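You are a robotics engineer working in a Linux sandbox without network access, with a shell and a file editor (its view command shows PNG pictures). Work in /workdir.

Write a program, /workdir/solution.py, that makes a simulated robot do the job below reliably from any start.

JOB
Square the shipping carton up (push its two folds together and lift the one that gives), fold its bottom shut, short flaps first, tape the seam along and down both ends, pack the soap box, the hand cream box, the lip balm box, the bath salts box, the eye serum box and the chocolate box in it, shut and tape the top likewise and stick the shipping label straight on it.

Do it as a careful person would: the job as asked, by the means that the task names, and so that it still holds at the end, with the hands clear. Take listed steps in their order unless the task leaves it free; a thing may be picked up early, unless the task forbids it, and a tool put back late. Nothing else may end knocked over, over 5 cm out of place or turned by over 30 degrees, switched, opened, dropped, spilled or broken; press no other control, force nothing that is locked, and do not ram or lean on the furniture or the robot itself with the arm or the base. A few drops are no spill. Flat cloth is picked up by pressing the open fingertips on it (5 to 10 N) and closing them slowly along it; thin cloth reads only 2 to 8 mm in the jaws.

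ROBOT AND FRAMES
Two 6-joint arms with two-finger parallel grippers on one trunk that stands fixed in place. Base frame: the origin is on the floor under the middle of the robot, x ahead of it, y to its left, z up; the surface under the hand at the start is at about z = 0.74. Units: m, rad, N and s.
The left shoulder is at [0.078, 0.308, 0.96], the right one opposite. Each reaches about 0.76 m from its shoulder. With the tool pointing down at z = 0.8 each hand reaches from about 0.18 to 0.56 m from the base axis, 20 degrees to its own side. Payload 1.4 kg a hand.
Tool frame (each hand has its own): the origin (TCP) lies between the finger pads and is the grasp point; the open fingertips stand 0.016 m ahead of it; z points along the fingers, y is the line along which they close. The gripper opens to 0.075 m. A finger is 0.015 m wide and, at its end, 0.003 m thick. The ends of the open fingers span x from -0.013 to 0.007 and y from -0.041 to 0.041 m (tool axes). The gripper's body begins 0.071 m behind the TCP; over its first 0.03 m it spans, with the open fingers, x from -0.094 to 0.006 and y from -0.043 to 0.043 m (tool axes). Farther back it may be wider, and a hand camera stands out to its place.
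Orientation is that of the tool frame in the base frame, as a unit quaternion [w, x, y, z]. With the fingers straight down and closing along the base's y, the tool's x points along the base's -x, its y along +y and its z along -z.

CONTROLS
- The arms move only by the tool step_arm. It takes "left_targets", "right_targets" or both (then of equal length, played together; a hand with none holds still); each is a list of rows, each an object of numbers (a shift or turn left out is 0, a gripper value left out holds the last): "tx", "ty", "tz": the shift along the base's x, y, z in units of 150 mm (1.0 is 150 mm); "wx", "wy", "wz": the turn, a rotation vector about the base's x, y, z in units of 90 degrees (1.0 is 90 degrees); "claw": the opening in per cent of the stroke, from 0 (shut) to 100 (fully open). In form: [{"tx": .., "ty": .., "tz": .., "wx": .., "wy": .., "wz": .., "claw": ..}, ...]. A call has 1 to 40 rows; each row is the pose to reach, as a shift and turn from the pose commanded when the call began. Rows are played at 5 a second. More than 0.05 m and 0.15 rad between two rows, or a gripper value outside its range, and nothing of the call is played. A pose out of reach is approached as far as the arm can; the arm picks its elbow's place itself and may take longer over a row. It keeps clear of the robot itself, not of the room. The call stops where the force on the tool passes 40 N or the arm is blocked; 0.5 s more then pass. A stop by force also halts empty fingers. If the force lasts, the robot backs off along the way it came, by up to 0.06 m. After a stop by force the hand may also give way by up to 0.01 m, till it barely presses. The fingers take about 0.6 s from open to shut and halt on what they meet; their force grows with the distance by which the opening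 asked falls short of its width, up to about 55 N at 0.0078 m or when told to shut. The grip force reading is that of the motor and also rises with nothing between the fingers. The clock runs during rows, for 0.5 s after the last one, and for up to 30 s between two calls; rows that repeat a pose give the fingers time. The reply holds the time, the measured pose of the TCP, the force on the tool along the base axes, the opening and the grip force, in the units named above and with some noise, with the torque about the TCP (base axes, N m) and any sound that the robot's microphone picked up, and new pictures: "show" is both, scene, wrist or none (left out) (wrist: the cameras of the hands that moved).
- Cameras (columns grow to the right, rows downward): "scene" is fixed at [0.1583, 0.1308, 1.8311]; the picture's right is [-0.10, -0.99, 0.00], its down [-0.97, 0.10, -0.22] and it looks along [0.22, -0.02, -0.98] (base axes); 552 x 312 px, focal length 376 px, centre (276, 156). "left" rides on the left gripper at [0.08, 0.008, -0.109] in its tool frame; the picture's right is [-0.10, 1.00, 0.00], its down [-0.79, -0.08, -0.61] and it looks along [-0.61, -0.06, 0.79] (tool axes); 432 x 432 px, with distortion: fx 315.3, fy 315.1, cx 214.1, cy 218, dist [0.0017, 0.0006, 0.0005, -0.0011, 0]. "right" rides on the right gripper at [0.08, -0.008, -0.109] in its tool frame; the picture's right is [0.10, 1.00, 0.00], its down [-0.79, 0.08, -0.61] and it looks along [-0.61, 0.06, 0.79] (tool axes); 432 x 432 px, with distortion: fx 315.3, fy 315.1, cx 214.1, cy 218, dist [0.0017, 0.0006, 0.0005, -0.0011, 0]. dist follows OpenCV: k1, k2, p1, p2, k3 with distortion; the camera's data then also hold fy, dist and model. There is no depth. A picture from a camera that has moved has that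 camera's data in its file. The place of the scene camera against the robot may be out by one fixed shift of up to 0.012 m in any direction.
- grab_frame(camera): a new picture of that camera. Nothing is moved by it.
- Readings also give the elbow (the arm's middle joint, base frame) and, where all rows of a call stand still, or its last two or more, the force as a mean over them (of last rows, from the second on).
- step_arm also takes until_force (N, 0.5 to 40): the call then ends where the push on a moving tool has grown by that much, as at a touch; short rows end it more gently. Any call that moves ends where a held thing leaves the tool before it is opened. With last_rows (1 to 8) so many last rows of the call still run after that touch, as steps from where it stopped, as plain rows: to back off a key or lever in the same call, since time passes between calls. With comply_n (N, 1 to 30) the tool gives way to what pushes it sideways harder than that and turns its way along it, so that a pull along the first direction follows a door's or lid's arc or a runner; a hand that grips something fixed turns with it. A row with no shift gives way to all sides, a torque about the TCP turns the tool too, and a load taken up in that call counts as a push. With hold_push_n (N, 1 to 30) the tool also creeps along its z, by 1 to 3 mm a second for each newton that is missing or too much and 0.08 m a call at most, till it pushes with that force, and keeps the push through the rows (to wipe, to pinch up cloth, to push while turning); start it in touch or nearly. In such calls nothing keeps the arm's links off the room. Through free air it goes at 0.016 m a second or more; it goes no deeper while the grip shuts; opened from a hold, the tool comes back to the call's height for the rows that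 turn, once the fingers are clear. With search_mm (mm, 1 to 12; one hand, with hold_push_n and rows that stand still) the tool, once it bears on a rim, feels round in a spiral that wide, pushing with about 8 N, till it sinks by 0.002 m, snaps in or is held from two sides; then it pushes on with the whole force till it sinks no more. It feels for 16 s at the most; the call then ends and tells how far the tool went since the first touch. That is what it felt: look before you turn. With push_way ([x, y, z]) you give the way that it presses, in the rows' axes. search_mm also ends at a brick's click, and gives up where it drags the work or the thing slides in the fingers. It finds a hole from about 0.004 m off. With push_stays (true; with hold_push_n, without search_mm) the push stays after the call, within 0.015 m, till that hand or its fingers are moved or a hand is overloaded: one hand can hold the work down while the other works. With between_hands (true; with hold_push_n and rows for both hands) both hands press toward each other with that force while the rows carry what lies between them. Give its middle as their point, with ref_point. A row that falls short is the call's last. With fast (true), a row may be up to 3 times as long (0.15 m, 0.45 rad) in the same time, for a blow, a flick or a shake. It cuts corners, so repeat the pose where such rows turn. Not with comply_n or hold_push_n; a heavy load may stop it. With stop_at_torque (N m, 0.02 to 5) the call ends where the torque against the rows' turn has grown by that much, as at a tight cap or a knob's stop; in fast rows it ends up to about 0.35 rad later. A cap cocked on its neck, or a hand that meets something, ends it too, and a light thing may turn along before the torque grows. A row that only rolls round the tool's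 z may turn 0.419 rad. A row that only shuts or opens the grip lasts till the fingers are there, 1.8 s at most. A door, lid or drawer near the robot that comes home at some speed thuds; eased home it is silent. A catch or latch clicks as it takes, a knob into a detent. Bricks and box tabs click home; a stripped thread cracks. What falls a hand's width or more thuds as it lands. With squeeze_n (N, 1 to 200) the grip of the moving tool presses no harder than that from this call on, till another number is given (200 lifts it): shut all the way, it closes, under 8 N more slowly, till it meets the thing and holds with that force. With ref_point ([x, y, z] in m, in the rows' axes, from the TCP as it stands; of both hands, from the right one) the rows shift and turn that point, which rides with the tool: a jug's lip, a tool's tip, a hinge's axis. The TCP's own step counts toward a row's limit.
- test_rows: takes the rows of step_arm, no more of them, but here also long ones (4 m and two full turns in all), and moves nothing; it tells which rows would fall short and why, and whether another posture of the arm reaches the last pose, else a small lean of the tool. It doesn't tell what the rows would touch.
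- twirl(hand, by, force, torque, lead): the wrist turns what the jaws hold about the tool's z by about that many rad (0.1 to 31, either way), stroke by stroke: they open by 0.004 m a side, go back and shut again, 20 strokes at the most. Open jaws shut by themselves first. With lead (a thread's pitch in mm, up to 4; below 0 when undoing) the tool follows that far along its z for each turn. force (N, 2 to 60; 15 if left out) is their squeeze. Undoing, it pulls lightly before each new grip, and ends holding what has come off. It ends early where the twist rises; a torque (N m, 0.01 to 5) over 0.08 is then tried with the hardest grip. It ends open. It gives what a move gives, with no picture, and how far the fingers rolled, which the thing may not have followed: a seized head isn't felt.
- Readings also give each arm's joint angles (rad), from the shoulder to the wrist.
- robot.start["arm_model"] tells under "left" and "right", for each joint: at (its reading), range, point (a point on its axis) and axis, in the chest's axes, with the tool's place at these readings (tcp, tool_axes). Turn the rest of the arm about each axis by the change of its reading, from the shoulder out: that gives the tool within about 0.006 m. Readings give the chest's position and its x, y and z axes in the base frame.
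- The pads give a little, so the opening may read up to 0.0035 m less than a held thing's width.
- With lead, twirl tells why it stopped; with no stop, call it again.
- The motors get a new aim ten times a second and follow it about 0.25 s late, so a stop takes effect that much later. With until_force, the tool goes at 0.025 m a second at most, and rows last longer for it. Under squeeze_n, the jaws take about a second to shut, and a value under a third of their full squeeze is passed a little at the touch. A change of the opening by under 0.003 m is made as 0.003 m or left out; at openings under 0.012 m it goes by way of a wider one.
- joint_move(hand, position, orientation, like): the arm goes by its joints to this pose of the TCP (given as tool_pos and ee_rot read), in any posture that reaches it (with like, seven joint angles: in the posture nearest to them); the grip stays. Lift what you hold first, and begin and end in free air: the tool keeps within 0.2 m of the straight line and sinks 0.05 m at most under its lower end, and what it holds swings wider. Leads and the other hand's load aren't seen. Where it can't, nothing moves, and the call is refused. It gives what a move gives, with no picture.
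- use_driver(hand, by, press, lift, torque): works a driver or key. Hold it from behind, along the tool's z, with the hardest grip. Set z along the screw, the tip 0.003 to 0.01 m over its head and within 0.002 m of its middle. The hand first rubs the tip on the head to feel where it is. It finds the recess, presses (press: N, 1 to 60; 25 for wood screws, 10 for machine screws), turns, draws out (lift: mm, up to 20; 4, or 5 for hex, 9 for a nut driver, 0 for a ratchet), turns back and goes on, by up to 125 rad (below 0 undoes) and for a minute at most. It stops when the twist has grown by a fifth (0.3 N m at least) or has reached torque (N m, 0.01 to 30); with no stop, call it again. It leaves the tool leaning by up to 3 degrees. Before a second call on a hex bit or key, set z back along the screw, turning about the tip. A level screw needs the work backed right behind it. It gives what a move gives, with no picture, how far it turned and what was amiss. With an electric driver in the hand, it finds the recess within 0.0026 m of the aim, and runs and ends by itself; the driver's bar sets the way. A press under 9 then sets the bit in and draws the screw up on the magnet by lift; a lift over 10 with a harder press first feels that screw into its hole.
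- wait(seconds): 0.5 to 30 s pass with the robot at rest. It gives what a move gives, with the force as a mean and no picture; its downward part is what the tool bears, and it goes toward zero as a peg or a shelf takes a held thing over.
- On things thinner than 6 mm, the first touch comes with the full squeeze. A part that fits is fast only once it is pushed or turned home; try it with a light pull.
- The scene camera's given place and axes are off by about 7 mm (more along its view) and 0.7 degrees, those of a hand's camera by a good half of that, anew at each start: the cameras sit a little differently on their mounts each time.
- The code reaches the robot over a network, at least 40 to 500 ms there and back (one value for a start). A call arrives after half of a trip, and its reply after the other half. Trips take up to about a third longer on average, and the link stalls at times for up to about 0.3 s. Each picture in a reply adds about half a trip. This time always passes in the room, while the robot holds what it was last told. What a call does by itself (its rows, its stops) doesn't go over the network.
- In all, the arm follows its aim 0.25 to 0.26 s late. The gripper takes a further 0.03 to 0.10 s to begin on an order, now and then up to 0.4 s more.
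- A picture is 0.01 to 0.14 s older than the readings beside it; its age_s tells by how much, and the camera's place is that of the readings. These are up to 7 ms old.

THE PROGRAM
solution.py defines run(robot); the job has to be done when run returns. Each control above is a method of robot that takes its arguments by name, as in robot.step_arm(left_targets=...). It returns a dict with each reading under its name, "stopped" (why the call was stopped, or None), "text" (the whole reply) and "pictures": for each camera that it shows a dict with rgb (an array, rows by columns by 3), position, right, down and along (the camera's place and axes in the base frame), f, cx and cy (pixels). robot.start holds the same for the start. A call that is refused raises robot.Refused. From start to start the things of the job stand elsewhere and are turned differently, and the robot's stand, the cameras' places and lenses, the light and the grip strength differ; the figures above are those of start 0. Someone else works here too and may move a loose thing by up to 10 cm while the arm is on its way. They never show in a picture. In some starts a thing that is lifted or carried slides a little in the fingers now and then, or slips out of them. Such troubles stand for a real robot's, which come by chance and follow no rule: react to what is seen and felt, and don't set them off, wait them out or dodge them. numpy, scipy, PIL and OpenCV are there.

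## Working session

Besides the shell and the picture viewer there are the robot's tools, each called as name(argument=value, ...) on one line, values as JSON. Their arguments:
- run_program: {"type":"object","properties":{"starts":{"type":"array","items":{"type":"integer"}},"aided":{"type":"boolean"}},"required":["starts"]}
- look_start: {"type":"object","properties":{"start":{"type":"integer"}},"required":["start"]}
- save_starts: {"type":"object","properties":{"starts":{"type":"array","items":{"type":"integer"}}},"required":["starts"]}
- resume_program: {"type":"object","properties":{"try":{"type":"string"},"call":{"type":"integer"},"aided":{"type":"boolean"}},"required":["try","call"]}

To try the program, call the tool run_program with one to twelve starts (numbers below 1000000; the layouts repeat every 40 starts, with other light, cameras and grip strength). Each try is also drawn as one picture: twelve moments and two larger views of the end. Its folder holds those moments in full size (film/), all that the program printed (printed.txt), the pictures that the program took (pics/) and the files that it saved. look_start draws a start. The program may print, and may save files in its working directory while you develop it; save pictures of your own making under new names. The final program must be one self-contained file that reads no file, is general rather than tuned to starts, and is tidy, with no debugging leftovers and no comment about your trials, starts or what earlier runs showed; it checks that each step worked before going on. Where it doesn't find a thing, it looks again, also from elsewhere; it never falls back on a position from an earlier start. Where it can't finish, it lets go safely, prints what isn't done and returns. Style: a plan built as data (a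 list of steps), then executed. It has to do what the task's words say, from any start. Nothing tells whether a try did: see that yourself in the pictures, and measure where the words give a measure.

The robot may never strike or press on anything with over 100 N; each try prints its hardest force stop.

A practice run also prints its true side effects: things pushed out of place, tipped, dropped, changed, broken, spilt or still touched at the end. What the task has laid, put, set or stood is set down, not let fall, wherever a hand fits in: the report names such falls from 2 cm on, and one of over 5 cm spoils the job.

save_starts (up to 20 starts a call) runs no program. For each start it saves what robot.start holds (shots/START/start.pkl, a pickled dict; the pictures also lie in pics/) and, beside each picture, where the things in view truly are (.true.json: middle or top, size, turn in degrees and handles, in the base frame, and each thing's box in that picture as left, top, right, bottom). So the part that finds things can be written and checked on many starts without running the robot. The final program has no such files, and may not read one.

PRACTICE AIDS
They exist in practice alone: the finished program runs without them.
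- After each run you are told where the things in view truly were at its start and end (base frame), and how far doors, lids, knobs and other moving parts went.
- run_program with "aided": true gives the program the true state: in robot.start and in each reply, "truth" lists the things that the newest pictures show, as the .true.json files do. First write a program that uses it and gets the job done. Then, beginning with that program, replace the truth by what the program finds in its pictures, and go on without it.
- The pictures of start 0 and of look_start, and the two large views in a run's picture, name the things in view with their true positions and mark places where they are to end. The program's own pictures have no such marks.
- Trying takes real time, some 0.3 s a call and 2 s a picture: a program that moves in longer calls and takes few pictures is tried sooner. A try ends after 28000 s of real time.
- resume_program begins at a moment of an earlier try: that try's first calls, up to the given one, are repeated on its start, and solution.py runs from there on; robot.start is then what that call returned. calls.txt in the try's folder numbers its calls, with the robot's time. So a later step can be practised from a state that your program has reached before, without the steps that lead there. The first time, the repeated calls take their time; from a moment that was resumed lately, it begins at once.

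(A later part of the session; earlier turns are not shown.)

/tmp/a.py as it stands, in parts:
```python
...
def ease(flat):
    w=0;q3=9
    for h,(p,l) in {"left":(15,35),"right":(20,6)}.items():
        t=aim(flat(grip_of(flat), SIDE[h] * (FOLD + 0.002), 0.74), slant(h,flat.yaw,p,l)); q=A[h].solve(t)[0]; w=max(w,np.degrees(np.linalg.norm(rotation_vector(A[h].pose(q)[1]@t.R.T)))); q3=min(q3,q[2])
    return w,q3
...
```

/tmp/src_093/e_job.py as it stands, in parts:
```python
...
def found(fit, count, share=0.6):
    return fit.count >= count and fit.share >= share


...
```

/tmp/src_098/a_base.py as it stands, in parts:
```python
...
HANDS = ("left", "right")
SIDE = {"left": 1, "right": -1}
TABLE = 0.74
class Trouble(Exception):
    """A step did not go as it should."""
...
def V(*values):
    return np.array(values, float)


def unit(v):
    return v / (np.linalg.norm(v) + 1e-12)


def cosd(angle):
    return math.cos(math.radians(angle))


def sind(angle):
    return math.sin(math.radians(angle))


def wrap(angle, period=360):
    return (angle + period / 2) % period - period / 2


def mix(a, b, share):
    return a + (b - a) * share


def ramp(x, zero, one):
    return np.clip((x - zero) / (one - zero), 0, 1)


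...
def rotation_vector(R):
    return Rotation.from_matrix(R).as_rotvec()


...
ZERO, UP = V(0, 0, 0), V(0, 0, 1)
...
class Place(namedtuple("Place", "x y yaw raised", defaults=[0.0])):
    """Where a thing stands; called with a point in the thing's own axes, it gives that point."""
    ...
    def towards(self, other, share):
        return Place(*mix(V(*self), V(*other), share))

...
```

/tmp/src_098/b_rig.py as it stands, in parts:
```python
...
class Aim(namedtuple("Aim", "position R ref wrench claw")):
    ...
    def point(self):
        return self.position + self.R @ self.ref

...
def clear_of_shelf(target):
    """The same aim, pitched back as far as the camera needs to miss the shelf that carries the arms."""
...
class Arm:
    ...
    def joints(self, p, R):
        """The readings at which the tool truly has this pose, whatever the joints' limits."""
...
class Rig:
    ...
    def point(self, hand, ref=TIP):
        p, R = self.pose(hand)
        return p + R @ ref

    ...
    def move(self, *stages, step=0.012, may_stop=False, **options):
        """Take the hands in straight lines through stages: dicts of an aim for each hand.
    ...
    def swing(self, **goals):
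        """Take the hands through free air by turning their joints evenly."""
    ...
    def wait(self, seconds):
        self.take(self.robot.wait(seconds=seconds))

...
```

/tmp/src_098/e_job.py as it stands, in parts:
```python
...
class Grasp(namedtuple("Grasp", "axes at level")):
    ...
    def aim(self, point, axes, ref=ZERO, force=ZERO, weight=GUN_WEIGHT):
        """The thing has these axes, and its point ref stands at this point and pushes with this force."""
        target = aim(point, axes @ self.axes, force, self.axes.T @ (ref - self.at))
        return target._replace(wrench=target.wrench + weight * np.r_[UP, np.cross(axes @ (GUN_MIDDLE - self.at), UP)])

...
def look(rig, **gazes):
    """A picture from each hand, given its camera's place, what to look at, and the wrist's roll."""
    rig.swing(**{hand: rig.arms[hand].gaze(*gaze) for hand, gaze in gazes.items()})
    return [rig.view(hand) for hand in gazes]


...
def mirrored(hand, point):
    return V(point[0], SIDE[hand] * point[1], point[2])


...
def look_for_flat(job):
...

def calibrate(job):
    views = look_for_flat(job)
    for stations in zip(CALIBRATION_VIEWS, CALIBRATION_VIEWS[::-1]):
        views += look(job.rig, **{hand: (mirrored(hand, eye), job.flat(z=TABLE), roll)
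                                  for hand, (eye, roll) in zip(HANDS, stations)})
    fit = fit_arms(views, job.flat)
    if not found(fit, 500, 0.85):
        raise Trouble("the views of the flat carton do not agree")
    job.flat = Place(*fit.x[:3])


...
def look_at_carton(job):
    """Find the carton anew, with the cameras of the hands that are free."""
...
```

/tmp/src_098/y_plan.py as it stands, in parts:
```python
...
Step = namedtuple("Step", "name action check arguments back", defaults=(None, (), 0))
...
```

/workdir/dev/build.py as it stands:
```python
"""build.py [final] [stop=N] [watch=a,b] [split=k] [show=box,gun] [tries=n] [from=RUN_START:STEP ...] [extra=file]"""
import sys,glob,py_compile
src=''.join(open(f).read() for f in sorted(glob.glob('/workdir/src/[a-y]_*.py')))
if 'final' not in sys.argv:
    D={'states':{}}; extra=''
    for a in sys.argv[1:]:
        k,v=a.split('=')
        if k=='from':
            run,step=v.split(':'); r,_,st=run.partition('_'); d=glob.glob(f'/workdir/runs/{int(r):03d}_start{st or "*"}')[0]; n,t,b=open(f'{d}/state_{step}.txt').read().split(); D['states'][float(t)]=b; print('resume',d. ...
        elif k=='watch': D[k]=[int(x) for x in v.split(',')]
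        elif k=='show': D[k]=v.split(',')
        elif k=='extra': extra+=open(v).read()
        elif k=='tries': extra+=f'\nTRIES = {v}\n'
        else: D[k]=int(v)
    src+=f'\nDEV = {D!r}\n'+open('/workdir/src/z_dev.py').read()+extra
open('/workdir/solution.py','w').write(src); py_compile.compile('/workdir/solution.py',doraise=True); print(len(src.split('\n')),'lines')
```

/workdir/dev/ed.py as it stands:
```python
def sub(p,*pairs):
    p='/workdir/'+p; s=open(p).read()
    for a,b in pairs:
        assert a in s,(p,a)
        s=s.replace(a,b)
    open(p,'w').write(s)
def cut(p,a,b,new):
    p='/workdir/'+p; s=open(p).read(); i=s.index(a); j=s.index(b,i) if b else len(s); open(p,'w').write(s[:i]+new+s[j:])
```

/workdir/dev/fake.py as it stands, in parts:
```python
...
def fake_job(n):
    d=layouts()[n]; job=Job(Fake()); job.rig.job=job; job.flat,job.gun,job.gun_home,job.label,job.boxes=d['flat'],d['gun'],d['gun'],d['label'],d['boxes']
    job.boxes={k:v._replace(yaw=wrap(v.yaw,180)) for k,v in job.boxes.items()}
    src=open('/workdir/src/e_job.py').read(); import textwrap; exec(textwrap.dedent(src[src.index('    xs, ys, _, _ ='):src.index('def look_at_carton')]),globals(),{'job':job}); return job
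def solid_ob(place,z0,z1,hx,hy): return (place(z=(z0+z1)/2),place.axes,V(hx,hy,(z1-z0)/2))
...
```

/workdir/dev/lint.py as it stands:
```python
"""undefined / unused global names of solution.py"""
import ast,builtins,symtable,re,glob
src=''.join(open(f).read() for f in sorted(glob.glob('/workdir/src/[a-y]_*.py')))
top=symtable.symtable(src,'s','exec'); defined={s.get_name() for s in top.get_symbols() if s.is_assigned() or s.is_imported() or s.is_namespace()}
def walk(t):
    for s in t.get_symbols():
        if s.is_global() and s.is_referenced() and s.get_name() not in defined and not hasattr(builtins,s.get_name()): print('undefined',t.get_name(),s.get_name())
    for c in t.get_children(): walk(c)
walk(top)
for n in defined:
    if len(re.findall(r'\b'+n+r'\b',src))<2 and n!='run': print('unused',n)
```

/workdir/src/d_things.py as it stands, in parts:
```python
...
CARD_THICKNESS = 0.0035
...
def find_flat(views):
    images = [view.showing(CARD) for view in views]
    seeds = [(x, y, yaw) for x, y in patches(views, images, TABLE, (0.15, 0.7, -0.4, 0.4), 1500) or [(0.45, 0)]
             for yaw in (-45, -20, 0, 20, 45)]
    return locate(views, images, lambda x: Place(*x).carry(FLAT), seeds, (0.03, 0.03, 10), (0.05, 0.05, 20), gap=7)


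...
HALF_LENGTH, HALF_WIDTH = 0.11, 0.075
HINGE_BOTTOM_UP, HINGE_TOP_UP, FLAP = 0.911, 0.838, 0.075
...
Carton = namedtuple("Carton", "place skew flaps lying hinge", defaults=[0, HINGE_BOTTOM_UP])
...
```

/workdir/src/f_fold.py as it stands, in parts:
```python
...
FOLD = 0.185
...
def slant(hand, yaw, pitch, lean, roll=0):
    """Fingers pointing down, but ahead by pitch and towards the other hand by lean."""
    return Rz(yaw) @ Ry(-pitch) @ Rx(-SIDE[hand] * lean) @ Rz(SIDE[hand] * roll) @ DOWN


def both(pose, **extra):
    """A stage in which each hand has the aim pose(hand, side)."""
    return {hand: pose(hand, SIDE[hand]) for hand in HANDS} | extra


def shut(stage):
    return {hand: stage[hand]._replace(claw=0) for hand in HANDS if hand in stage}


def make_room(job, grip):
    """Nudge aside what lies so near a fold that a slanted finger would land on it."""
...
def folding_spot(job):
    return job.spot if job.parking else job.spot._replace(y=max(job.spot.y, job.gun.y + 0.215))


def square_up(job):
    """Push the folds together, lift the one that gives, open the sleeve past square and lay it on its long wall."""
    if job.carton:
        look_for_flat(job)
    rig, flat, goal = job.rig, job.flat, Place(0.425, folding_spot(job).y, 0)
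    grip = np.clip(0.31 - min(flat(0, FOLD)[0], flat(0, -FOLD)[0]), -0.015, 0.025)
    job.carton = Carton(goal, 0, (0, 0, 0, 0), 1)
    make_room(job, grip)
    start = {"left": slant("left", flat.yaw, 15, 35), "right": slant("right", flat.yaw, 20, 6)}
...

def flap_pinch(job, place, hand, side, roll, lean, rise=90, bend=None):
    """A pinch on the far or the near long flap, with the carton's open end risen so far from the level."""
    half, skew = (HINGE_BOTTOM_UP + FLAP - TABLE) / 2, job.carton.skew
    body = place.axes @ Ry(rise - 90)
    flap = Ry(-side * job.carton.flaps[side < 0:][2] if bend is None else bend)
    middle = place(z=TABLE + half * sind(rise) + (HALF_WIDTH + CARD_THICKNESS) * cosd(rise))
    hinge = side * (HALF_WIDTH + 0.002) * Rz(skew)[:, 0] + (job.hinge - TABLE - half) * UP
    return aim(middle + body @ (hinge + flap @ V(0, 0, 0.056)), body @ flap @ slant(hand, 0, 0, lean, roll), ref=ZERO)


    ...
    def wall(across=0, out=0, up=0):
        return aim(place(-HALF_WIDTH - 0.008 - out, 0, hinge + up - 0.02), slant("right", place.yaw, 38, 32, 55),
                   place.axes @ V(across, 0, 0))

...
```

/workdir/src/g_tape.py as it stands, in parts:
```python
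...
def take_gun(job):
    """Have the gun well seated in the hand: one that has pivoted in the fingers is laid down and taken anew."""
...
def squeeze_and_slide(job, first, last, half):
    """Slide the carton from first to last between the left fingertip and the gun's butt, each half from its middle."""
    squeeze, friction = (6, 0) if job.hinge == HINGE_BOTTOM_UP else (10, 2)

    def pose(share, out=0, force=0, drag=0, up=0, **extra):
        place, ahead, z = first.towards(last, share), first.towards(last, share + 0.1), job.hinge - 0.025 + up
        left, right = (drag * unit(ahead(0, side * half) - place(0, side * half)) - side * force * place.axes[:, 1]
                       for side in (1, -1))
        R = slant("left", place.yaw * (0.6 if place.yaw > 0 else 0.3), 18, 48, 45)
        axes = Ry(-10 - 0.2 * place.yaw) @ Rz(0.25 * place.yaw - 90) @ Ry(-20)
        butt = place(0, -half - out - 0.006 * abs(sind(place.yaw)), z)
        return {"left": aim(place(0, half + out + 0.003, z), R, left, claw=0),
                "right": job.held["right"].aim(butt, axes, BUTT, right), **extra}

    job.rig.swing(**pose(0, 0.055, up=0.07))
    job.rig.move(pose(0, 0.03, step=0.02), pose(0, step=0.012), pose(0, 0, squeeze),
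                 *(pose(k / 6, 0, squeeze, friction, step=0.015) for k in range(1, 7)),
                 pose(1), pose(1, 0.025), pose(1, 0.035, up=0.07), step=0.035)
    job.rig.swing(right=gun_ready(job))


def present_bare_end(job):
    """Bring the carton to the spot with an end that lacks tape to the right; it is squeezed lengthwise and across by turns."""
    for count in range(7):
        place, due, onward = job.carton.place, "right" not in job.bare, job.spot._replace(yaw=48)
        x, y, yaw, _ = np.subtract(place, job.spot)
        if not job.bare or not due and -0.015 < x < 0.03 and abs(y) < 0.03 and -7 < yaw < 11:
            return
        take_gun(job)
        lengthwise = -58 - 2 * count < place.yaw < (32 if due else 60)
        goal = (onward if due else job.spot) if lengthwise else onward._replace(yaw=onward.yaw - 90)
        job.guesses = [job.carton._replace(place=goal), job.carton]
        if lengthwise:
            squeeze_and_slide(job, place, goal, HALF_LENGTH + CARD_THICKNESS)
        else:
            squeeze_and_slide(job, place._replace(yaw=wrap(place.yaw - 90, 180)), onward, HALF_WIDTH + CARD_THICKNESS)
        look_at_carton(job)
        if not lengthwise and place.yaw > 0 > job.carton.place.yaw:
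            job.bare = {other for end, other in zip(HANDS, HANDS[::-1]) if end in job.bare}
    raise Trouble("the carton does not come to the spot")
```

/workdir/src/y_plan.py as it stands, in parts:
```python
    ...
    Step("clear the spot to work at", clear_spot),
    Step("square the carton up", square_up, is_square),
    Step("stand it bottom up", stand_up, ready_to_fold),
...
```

```bash
cd /workdir; python3 - <<'E'
exec(open('dev/ed.py').read())
cut('src/f_fold.py','def square_up(job):','def flap_pinch(','''def grip_line(flat):
    """How far beyond the walls' middle the folds are pushed, to keep the nearer hand off the shelf."""
    return np.clip(0.31 - min(flat(0, FOLD)[0], flat(0, -FOLD)[0]), -0.015, 0.025)


def fold_axes(hand, yaw, risen=0):
    """The tool's axes at a fold: with the carton flat, and once the fold has risen fully."""
    pitch, lean = mix(V(15, 35) if hand == "left" else V(20, 6), V(10, 45), risen)
    return slant(hand, yaw, pitch, lean)


def fold_strain(job, flat):
    """Above 1 where an arm has to stretch too straight for a fold, or to lean too far from the shelf."""
    strains = []
    for hand, arm in job.rig.arms.items():
        target = aim(flat(grip_line(flat), SIDE[hand] * FOLD, TABLE), fold_axes(hand, flat.yaw))
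        lean = math.degrees(np.linalg.norm(rotation_vector(clear_of_shelf(target).R @ target.R.T)))
        strains += [lean / 9, (1.2 - arm.joints(target.position, target.R)[2]) / 0.4]
    return max(strains)


def on_folds(flat, grip, heights, force=0, down=(0, 0), out=0, **extra):
    tips = {hand: flat(grip, SIDE[hand] * (FOLD + 0.002 + out), z) for hand, z in zip(HANDS, heights)}
    way = unit(tips["right"] - tips["left"])
    return both(lambda hand, side: aim(tips[hand], fold_axes(hand, flat.yaw), side * force * way - down[side < 0] * UP), **extra)


def reach_folds(job):
    """Set the fingertips down beside the folds.  Returns the heights at which they meet the table."""
    rig, flat, grip = job.rig, job.flat, grip_line(job.flat)
    make_room(job, grip)
    rig.swing(**shut(on_folds(flat, grip, (0.85, 0.85), out=0.011)))
    rig.move(on_folds(flat, grip, (0.76, 0.76), out=0.011, step=0.025), on_folds(flat, grip, (0.73, 0.73), out=0.011, step=0.005))
    floor = V(*(rig.point(hand)[2] for hand in HANDS))
    if floor.max() > TABLE + 0.01:
        job.flat_is_seen = False
        raise Trouble("a finger did not get down to the table")
    return floor


def lies_open(job):
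    return job.carton and not job.guesses and job.carton.skew > -70


def shift_flat(job):
    """Slide the flat carton, between the fingertips, to where both hands reach its folds with ease."""
    if lies_open(job):
        return
    job.carton, job.guesses = None, []
    look_at_flat(job)
    if fold_strain(job, job.flat) > 1:
        rig, flat, grip = job.rig, job.flat, grip_line(job.flat)
        way = [flat.towards(Place(0.44, flat.y, 0), share) for share in np.arange(0, 1.01, 0.1)]
        last = next((k + 1 for k, place in enumerate(way) if fold_strain(job, place) < 0.4), len(way))
        *way, end = way[:last + 1]
        low = reach_folds(job) + 0.003
        rig.move(on_folds(flat, grip, low, out=0.011), *(on_folds(place, grip, low, 7) for place in (*way, end, end)),
                 on_folds(end, grip, low), on_folds(end, grip, low + 0.01, out=0.008), on_folds(end, grip, low + 0.12, step=0.03))
        look_at_flat(job)


def open_sleeve(job):
    """Push the folds together, lift the one that gives, open the sleeve past square and lay it on its long wall."""
    rig, flat, grip, goal = job.rig, job.flat, grip_line(job.flat), Place(0.425, folding_spot(job).y, 0)
    floor = reach_folds(job)
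    expect_sleeve(job, goal)

    def push(force, lift, down, **extra):
        return on_folds(flat, grip, floor + (lift, 0.001), force, (down, 1), **extra)

    def opened(front, end, force, step=0.015, out=0, up=0):
        """The front wall and the right end wall rise by these angles from the corner that stays on the table."""
        share = ramp(max(front + end, 2 * end), 35, 150)
        corner = Place(*flat(grip, -0.035)[:2], flat.yaw).towards(Place(*goal(grip, -0.112)[:2], 0), share)
        left = corner(0, 0.2215 * cosd(front) + out, floor[0] + 0.2215 * sind(front) + up)
        right = corner(0, -0.151 * cosd(end) - out, floor[1] + 0.149 * sind(end) + up / 3)
        way = force * unit(right - left)
        return {"left": aim(left, fold_axes("left", corner.yaw, share), way),
                "right": aim(right, fold_axes("right", corner.yaw, share), -way), "step": step}

    rig.move(push(0, 0.003, 0, out=0.011), push(3, 0.002, 0), push(3, 0, 5, hold=2))
    rig.move(push(21, 0, 3, hold=2), push(21, 0.022, 0, step=0.006, hold=2), opened(11, 4, 21, 0.008),
             opened(11, 12, 15, 0.008), opened(10, 25, 11, 0.008), opened(15, 42, 7))
    rig.move(opened(27, 58, 5), opened(38, 78, 5), opened(42, 93, 6), opened(42, 93, 8))
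    rig.wait(10)
    rig.move(opened(42, 93, 5), opened(30, 90, 3), opened(18, 87, 1), opened(7, 86, 0, out=0.006),
             opened(7, 86, 0, out=0.03), opened(7, 86, 0, 0.03, out=0.05, up=0.22))


def expect_sleeve(job, place):
    job.carton = Carton(place, 0, (0, 0, 0, 0), 1)
    job.guesses = [job.carton._replace(skew=skew) for skew in (0, -20, -40, -60)]


def push_past_square(job):
    """Right a sleeve that lies askew: push its right end wall over, while the left fingertip keeps it from sliding."""
    rig, place, skew = job.rig, job.carton.place, job.carton.skew
    corner = Place(*place(0, -HALF_LENGTH - HALF_WIDTH * sind(skew))[:2], place.yaw)
    expect_sleeve(job, Place(*corner(0, HALF_LENGTH)[:2], place.yaw))

    def pushed(angle, force=0, out=0, up=0, **extra):
        rise, face = V(0, -cosd(angle), sind(angle)), V(0, sind(angle), cosd(angle))
        left = corner(0, 2 * HALF_LENGTH + CARD_THICKNESS + out, TABLE + 0.006 + up)
        right = corner(*(0.13 * rise - CARD_THICKNESS * face + V(0, -out, TABLE + CARD_THICKNESS + up / 2)))
        return {"left": aim(left, slant("left", place.yaw, 10, 52), force * place.axes @ V(0, -face[1], 0)),
                "right": aim(right, slant("right", place.yaw, 10, 45), force * place.axes @ face), **extra}

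    rig.swing(**shut(pushed(90 + skew, out=0.04, up=0.22)))
    rig.move(pushed(90 + skew, out=0.02, up=0.02, step=0.025), pushed(90 + skew, out=0.012), pushed(90 + skew, 2),
             *(pushed(angle, 4) for angle in np.linspace(90 + skew, 120, 5)))
    rig.wait(10)
    rig.move(pushed(120, 1), pushed(105), pushed(90, step=0.006), pushed(90, out=0.02), pushed(90, out=0.05, up=0.22, step=0.03))


def square_up(job):
    (push_past_square if lies_open(job) else open_sleeve)(job)


def is_square(job):
    look_at_carton(job)
    return abs(job.carton.skew) < 12


''')
sub('src/f_fold.py',('''        job.flat_is_seen = False
''',''))
sub('src/e_job.py',('''def calibrate(job):''','''def look_at_flat(job):
    def sees_flat():
        target = job.flat(z=TABLE)
        fit = find_flat(look(job.rig, **{hand: (target + mirrored(hand, (-0.16, 0.2, 0.38)), target, -60) for hand in HANDS}))
        if found(fit, 120, 0.75):
            job.flat = Place(*fit.x[:2], wrap(fit.x[2], 180))
            return True
        return False

    if not (sees_flat() or look_for_flat(job) and sees_flat()):
        raise Trouble("the carton does not lie flat")


def calibrate(job):'''))
sub('src/y_plan.py',('''    Step("square the carton up", square_up, is_square),''','''    Step("bring the flat carton within easy reach", shift_flat),
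    Step("square the carton up", square_up, is_square, back=1),'''))
sub('src/g_tape.py',('(6, 0) if job.hinge == HINGE_BOTTOM_UP else (10, 2)','(6, 2) if job.hinge == HINGE_BOTTOM_UP else (10, 3.5)'))
cut('src/g_tape.py','def present_bare_end(job):','    raise Trouble("the carton does not come','''def present_bare_end(job):
    """Bring the carton to the spot with an end that lacks tape to the right; it is squeezed lengthwise and across by turns.

    The soft arms fall short, so each squeeze aims beyond the spot by what the last one missed.
    """
    beyond, onward = job.spot, job.spot._replace(yaw=48)
    for count in range(7):
        place, due = job.carton.place, "right" not in job.bare
        x, y, yaw, _ = np.subtract(place, job.spot)
        if not job.bare or not due and -0.018 - 0.002 * count < x < 0.035 and abs(y) < 0.03 and -8 - count < yaw < 11:
            return
        take_gun(job)
        lengthwise = -62 - 3 * min(count, 4) < place.yaw < (32 if due else 60)
        goal = (onward if due else beyond) if lengthwise else onward._replace(yaw=onward.yaw - 102)
        job.guesses = [job.carton._replace(place=goal), job.carton]
        if lengthwise:
            squeeze_and_slide(job, place, goal, HALF_LENGTH + CARD_THICKNESS)
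        else:
            squeeze_and_slide(job, place._replace(yaw=wrap(place.yaw - 90, 180)), onward, HALF_WIDTH + CARD_THICKNESS)
        look_at_carton(job)
        if not lengthwise and place.yaw > 0 > job.carton.place.yaw:
            job.bare = {other for end, other in zip(HANDS, HANDS[::-1]) if end in job.bare}
        if lengthwise and not due:
            most = V(0.025, 0.025, 10, 0)
            beyond = Place(*(job.spot + np.clip(np.subtract(beyond, job.carton.place), -most, most)))
''')
E
cat src/j_label.py
```

```text
# ---------------------------------------------------------------- the label

LABEL_HALF, PINCH_DEPTH, LAYING_TILT = 0.057, 0.016, 35
Hold = namedtuple("Hold", "depth aside twist slope")


def label_pinch(place, tilt, x, z, claw=None, y=0):
    """The right fingers point along the label, down by tilt, and close across its thickness."""
    return aim(place(x, y, z), place.axes @ Ry(tilt - 90) @ Rz(-90) @ DOWN, claw=claw)


def label_place(job):
    return job.carton.place._replace(yaw=job.carton.place.yaw + 90)


def look_at_label(job):
    views, old = [], job.label
    for back, aside, height in ((0.14, 0.03, 0.27), (0.2, -0.05, 0.33), (0.16, 0.1, 0.4)):
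        target = old(z=LABEL_LEVEL)
        views += look(job.rig, right=(target + V(-back, aside, height), target))
        fit = find_label(views, around(old, 0.2))
        if found(fit, 60):
            job.label = Place(*fit.x)
            return
    raise Trouble("the label is not to be seen")


def take_label(job):
    """Lift the end that stands out from the feeder on one finger, held as flat as the arm allows, pinch it and peel."""
    look_at_carton(job)
    look_at_label(job)
    rig, place = job.rig, job.label

    def gape(tilt):
        return min(0.007 + (PINCH_DEPTH * sind(tilt) + 0.008) / cosd(tilt), STROKE)

    def under(tilt, lift=0, ahead=0, up=0, share=1):
        """The lower finger has come this far past touching the label's end, with this share of the gape left."""
        off = share * gape(tilt) / 2 + lift
        x, z = PINCH_DEPTH * cosd(tilt) + off * sind(tilt), off * cosd(tilt) - PINCH_DEPTH * sind(tilt)
        return label_pinch(place, tilt, x + ahead - LABEL_HALF, z + up + LABEL_LEVEL, share * gape(tilt))

    def fits(tilt):
        target, half = under(tilt, -0.007), max(gape(tilt) / 2 + 0.02, 0.043)
        corners = block((-0.094, -half, -0.071), (0.006, half, -0.1)) @ target.R.T + target.position
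        return rig.arms["right"].margin(target) > 0.03 and not ((corners[:, 0] < 0.183) & (corners[:, 2] < 0.892)).any()

    tilt = next(filter(fits, range(44, 70, 3)), 70)
    below = under(tilt, -0.007)
    rig.swing(right=backed(below, 0.08, below.claw))
    rig.go("right", backed(below, 0.025))
    rig.settle(right=backed(below, 0.025))
    rig.go("right", below, under(tilt, 0.003), under(tilt, 0.003, 0.003, 0.012), step=0.005)
    rig.move({"right": under(tilt, 0.003, 0.005, 0.018, 0.4), "hold": 1}, {"right": under(tilt, 0.003, 0.006, 0.024, 0), "hold": 4})
    rig.go("right", under(tilt, 0, 0.014, 0.055, 0), under(tilt, 0, 0.02, 0.16, 0))


def holds_label(job):
    """Bring the label over the carton, and see with the left camera how it lies in the fingers."""
    rig, place = job.rig, label_place(job)
    target, middle = label_pinch(place, LAYING_TILT, 0.02, job.hinge + 0.105), place(0.02, 0, job.hinge + 0.03)
    rig.swing(right=target)
    tip, views = rig.point("right"), []

    def solids(x):
        depth, aside, twist, slope = x
        return (LABEL + V(LABEL_HALF - depth, aside, 0))[None] @ (place.axes @ Ry(slope) @ Rz(twist)).T + tip

    usual = V(PINCH_DEPTH, 0, 0, LAYING_TILT + 12)
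    for eye in (V(-0.06, 0.17, 0.25), V(-0.1, 0.2, 0.22)):
        views += look(rig, left=(middle + eye, middle, -50))
        fit = locate(views, [paper_image(view) for view in views], solids, [usual], (0.004, 0.004, 3, 0), (0.01, 0.01, 10, 5))
        if found(fit, 50, 0.5):
            job.held["right"] = Hold(*fit.x)
            return True
    return False


def on_label(job, x, up, force=0, gape=0.048, **extra):
    """The left fingertips stand side by side on the label."""
    R = slant("left", job.carton.place.yaw, 0, 35, -90)
    return {"left": aim(label_place(job)(x, 0, job.hinge + 0.004 + up), R, -force * UP, claw=gape), **extra}


def lay_label(job):
    """Set the label's free end on the carton, lay the rest down, and draw the finger out while the left hand holds it."""
    rig, hold = job.rig, job.held["right"]
    place, free = label_place(job), 2 * LABEL_HALF - hold.depth
    place = place._replace(yaw=place.yaw - hold.twist)

    def held(slope, up=0, back=0):
        return label_pinch(place, LAYING_TILT, LABEL_HALF - free * cosd(slope) - back,
                           job.hinge + 0.002 + free * sind(slope) + up, y=-hold.aside)

    rig.go("right", held(hold.slope, 0.015))
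    rig.settle(right=held(hold.slope, 0.015))
    rig.go("right", *(held(slope) for slope in np.linspace(hold.slope, 7, 5)), step=0.006)
    rig.swing(**on_label(job, 0.06, 0.07))
    rig.move(on_label(job, 0.025, 0.02), on_label(job, 0.025, 0, step=0.006), on_label(job, 0.025, 0, 8, hold=2))
    rig.grip("right", 0.014)
    del job.held["right"]
    rig.move({"right": held(7, 0, 0.03), "step": 0.005}, {"right": held(7, 0.08, 0.12), "step": 0.02})
    rig.move(on_label(job, 0.025, 0), on_label(job, 0.025, 0.025))


def press_label(job):
    """Press the label all over, dab by dab: a wipe would drag the carton along."""
    job.rig.swing(**on_label(job, 0.025, 0.03), right=job.rig.home("right"))
    for gape, way in ((0.052, -1), (0.018, 1)):
        job.rig.move(*(on_label(job, way * x, up, force, gape, hold=int(force > 0)) for x in np.linspace(-0.049, 0.049, 8)
                       for up, force in ((0.008, 0), (0, 0), (0, 7), (0.008, 0))))
    job.rig.move(on_label(job, 0.08, 0.08), step=0.025)


def is_labelled(job):
    views, place = look_at_carton(job), label_place(job)
    solid = LABEL[None] + (job.hinge + CARD_THICKNESS) * UP
    fit = locate(views, [paper_image(view) for view in views], lambda x: Place(*x).carry(solid), [place[:3]], (0.008, 0.008, 4), (0.02, 0.02, 10))
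    return found(fit, 60) and Place(*fit.x).distance(place) < 0.03 and abs(fit.x[2] - place.yaw) < 6


def stand_clear(job):
    job.rig.swing(**{hand: job.rig.home(hand) for hand in HANDS})
```

```bash
cd /workdir && python3 dev/lint.py; python3 dev/build.py guard=1 && wc -l src/*.py solution.py && ls runs | tail -20
```

```text
2283 lines
   101 src/a_base.py
   304 src/b_rig.py
   245 src/c_vision.py
   167 src/d_things.py
   170 src/e_job.py
   333 src/f_fold.py
   291 src/g_tape.py
    63 src/h_turn.py
   273 src/i_pack.py
   125 src/j_label.py
   103 src/y_plan.py
   105 src/z_dev.py
  2282 solution.py
  4562 total
093_start75
094_start40
095_start42
096_start53
096_start84
097_start53
097_start84
097_start99
098_start41
098_start45
098_start46
098_start48
098_start50
098_start52
098_start55
098_start57
098_start63
098_start66
099_start66
100_start66
```

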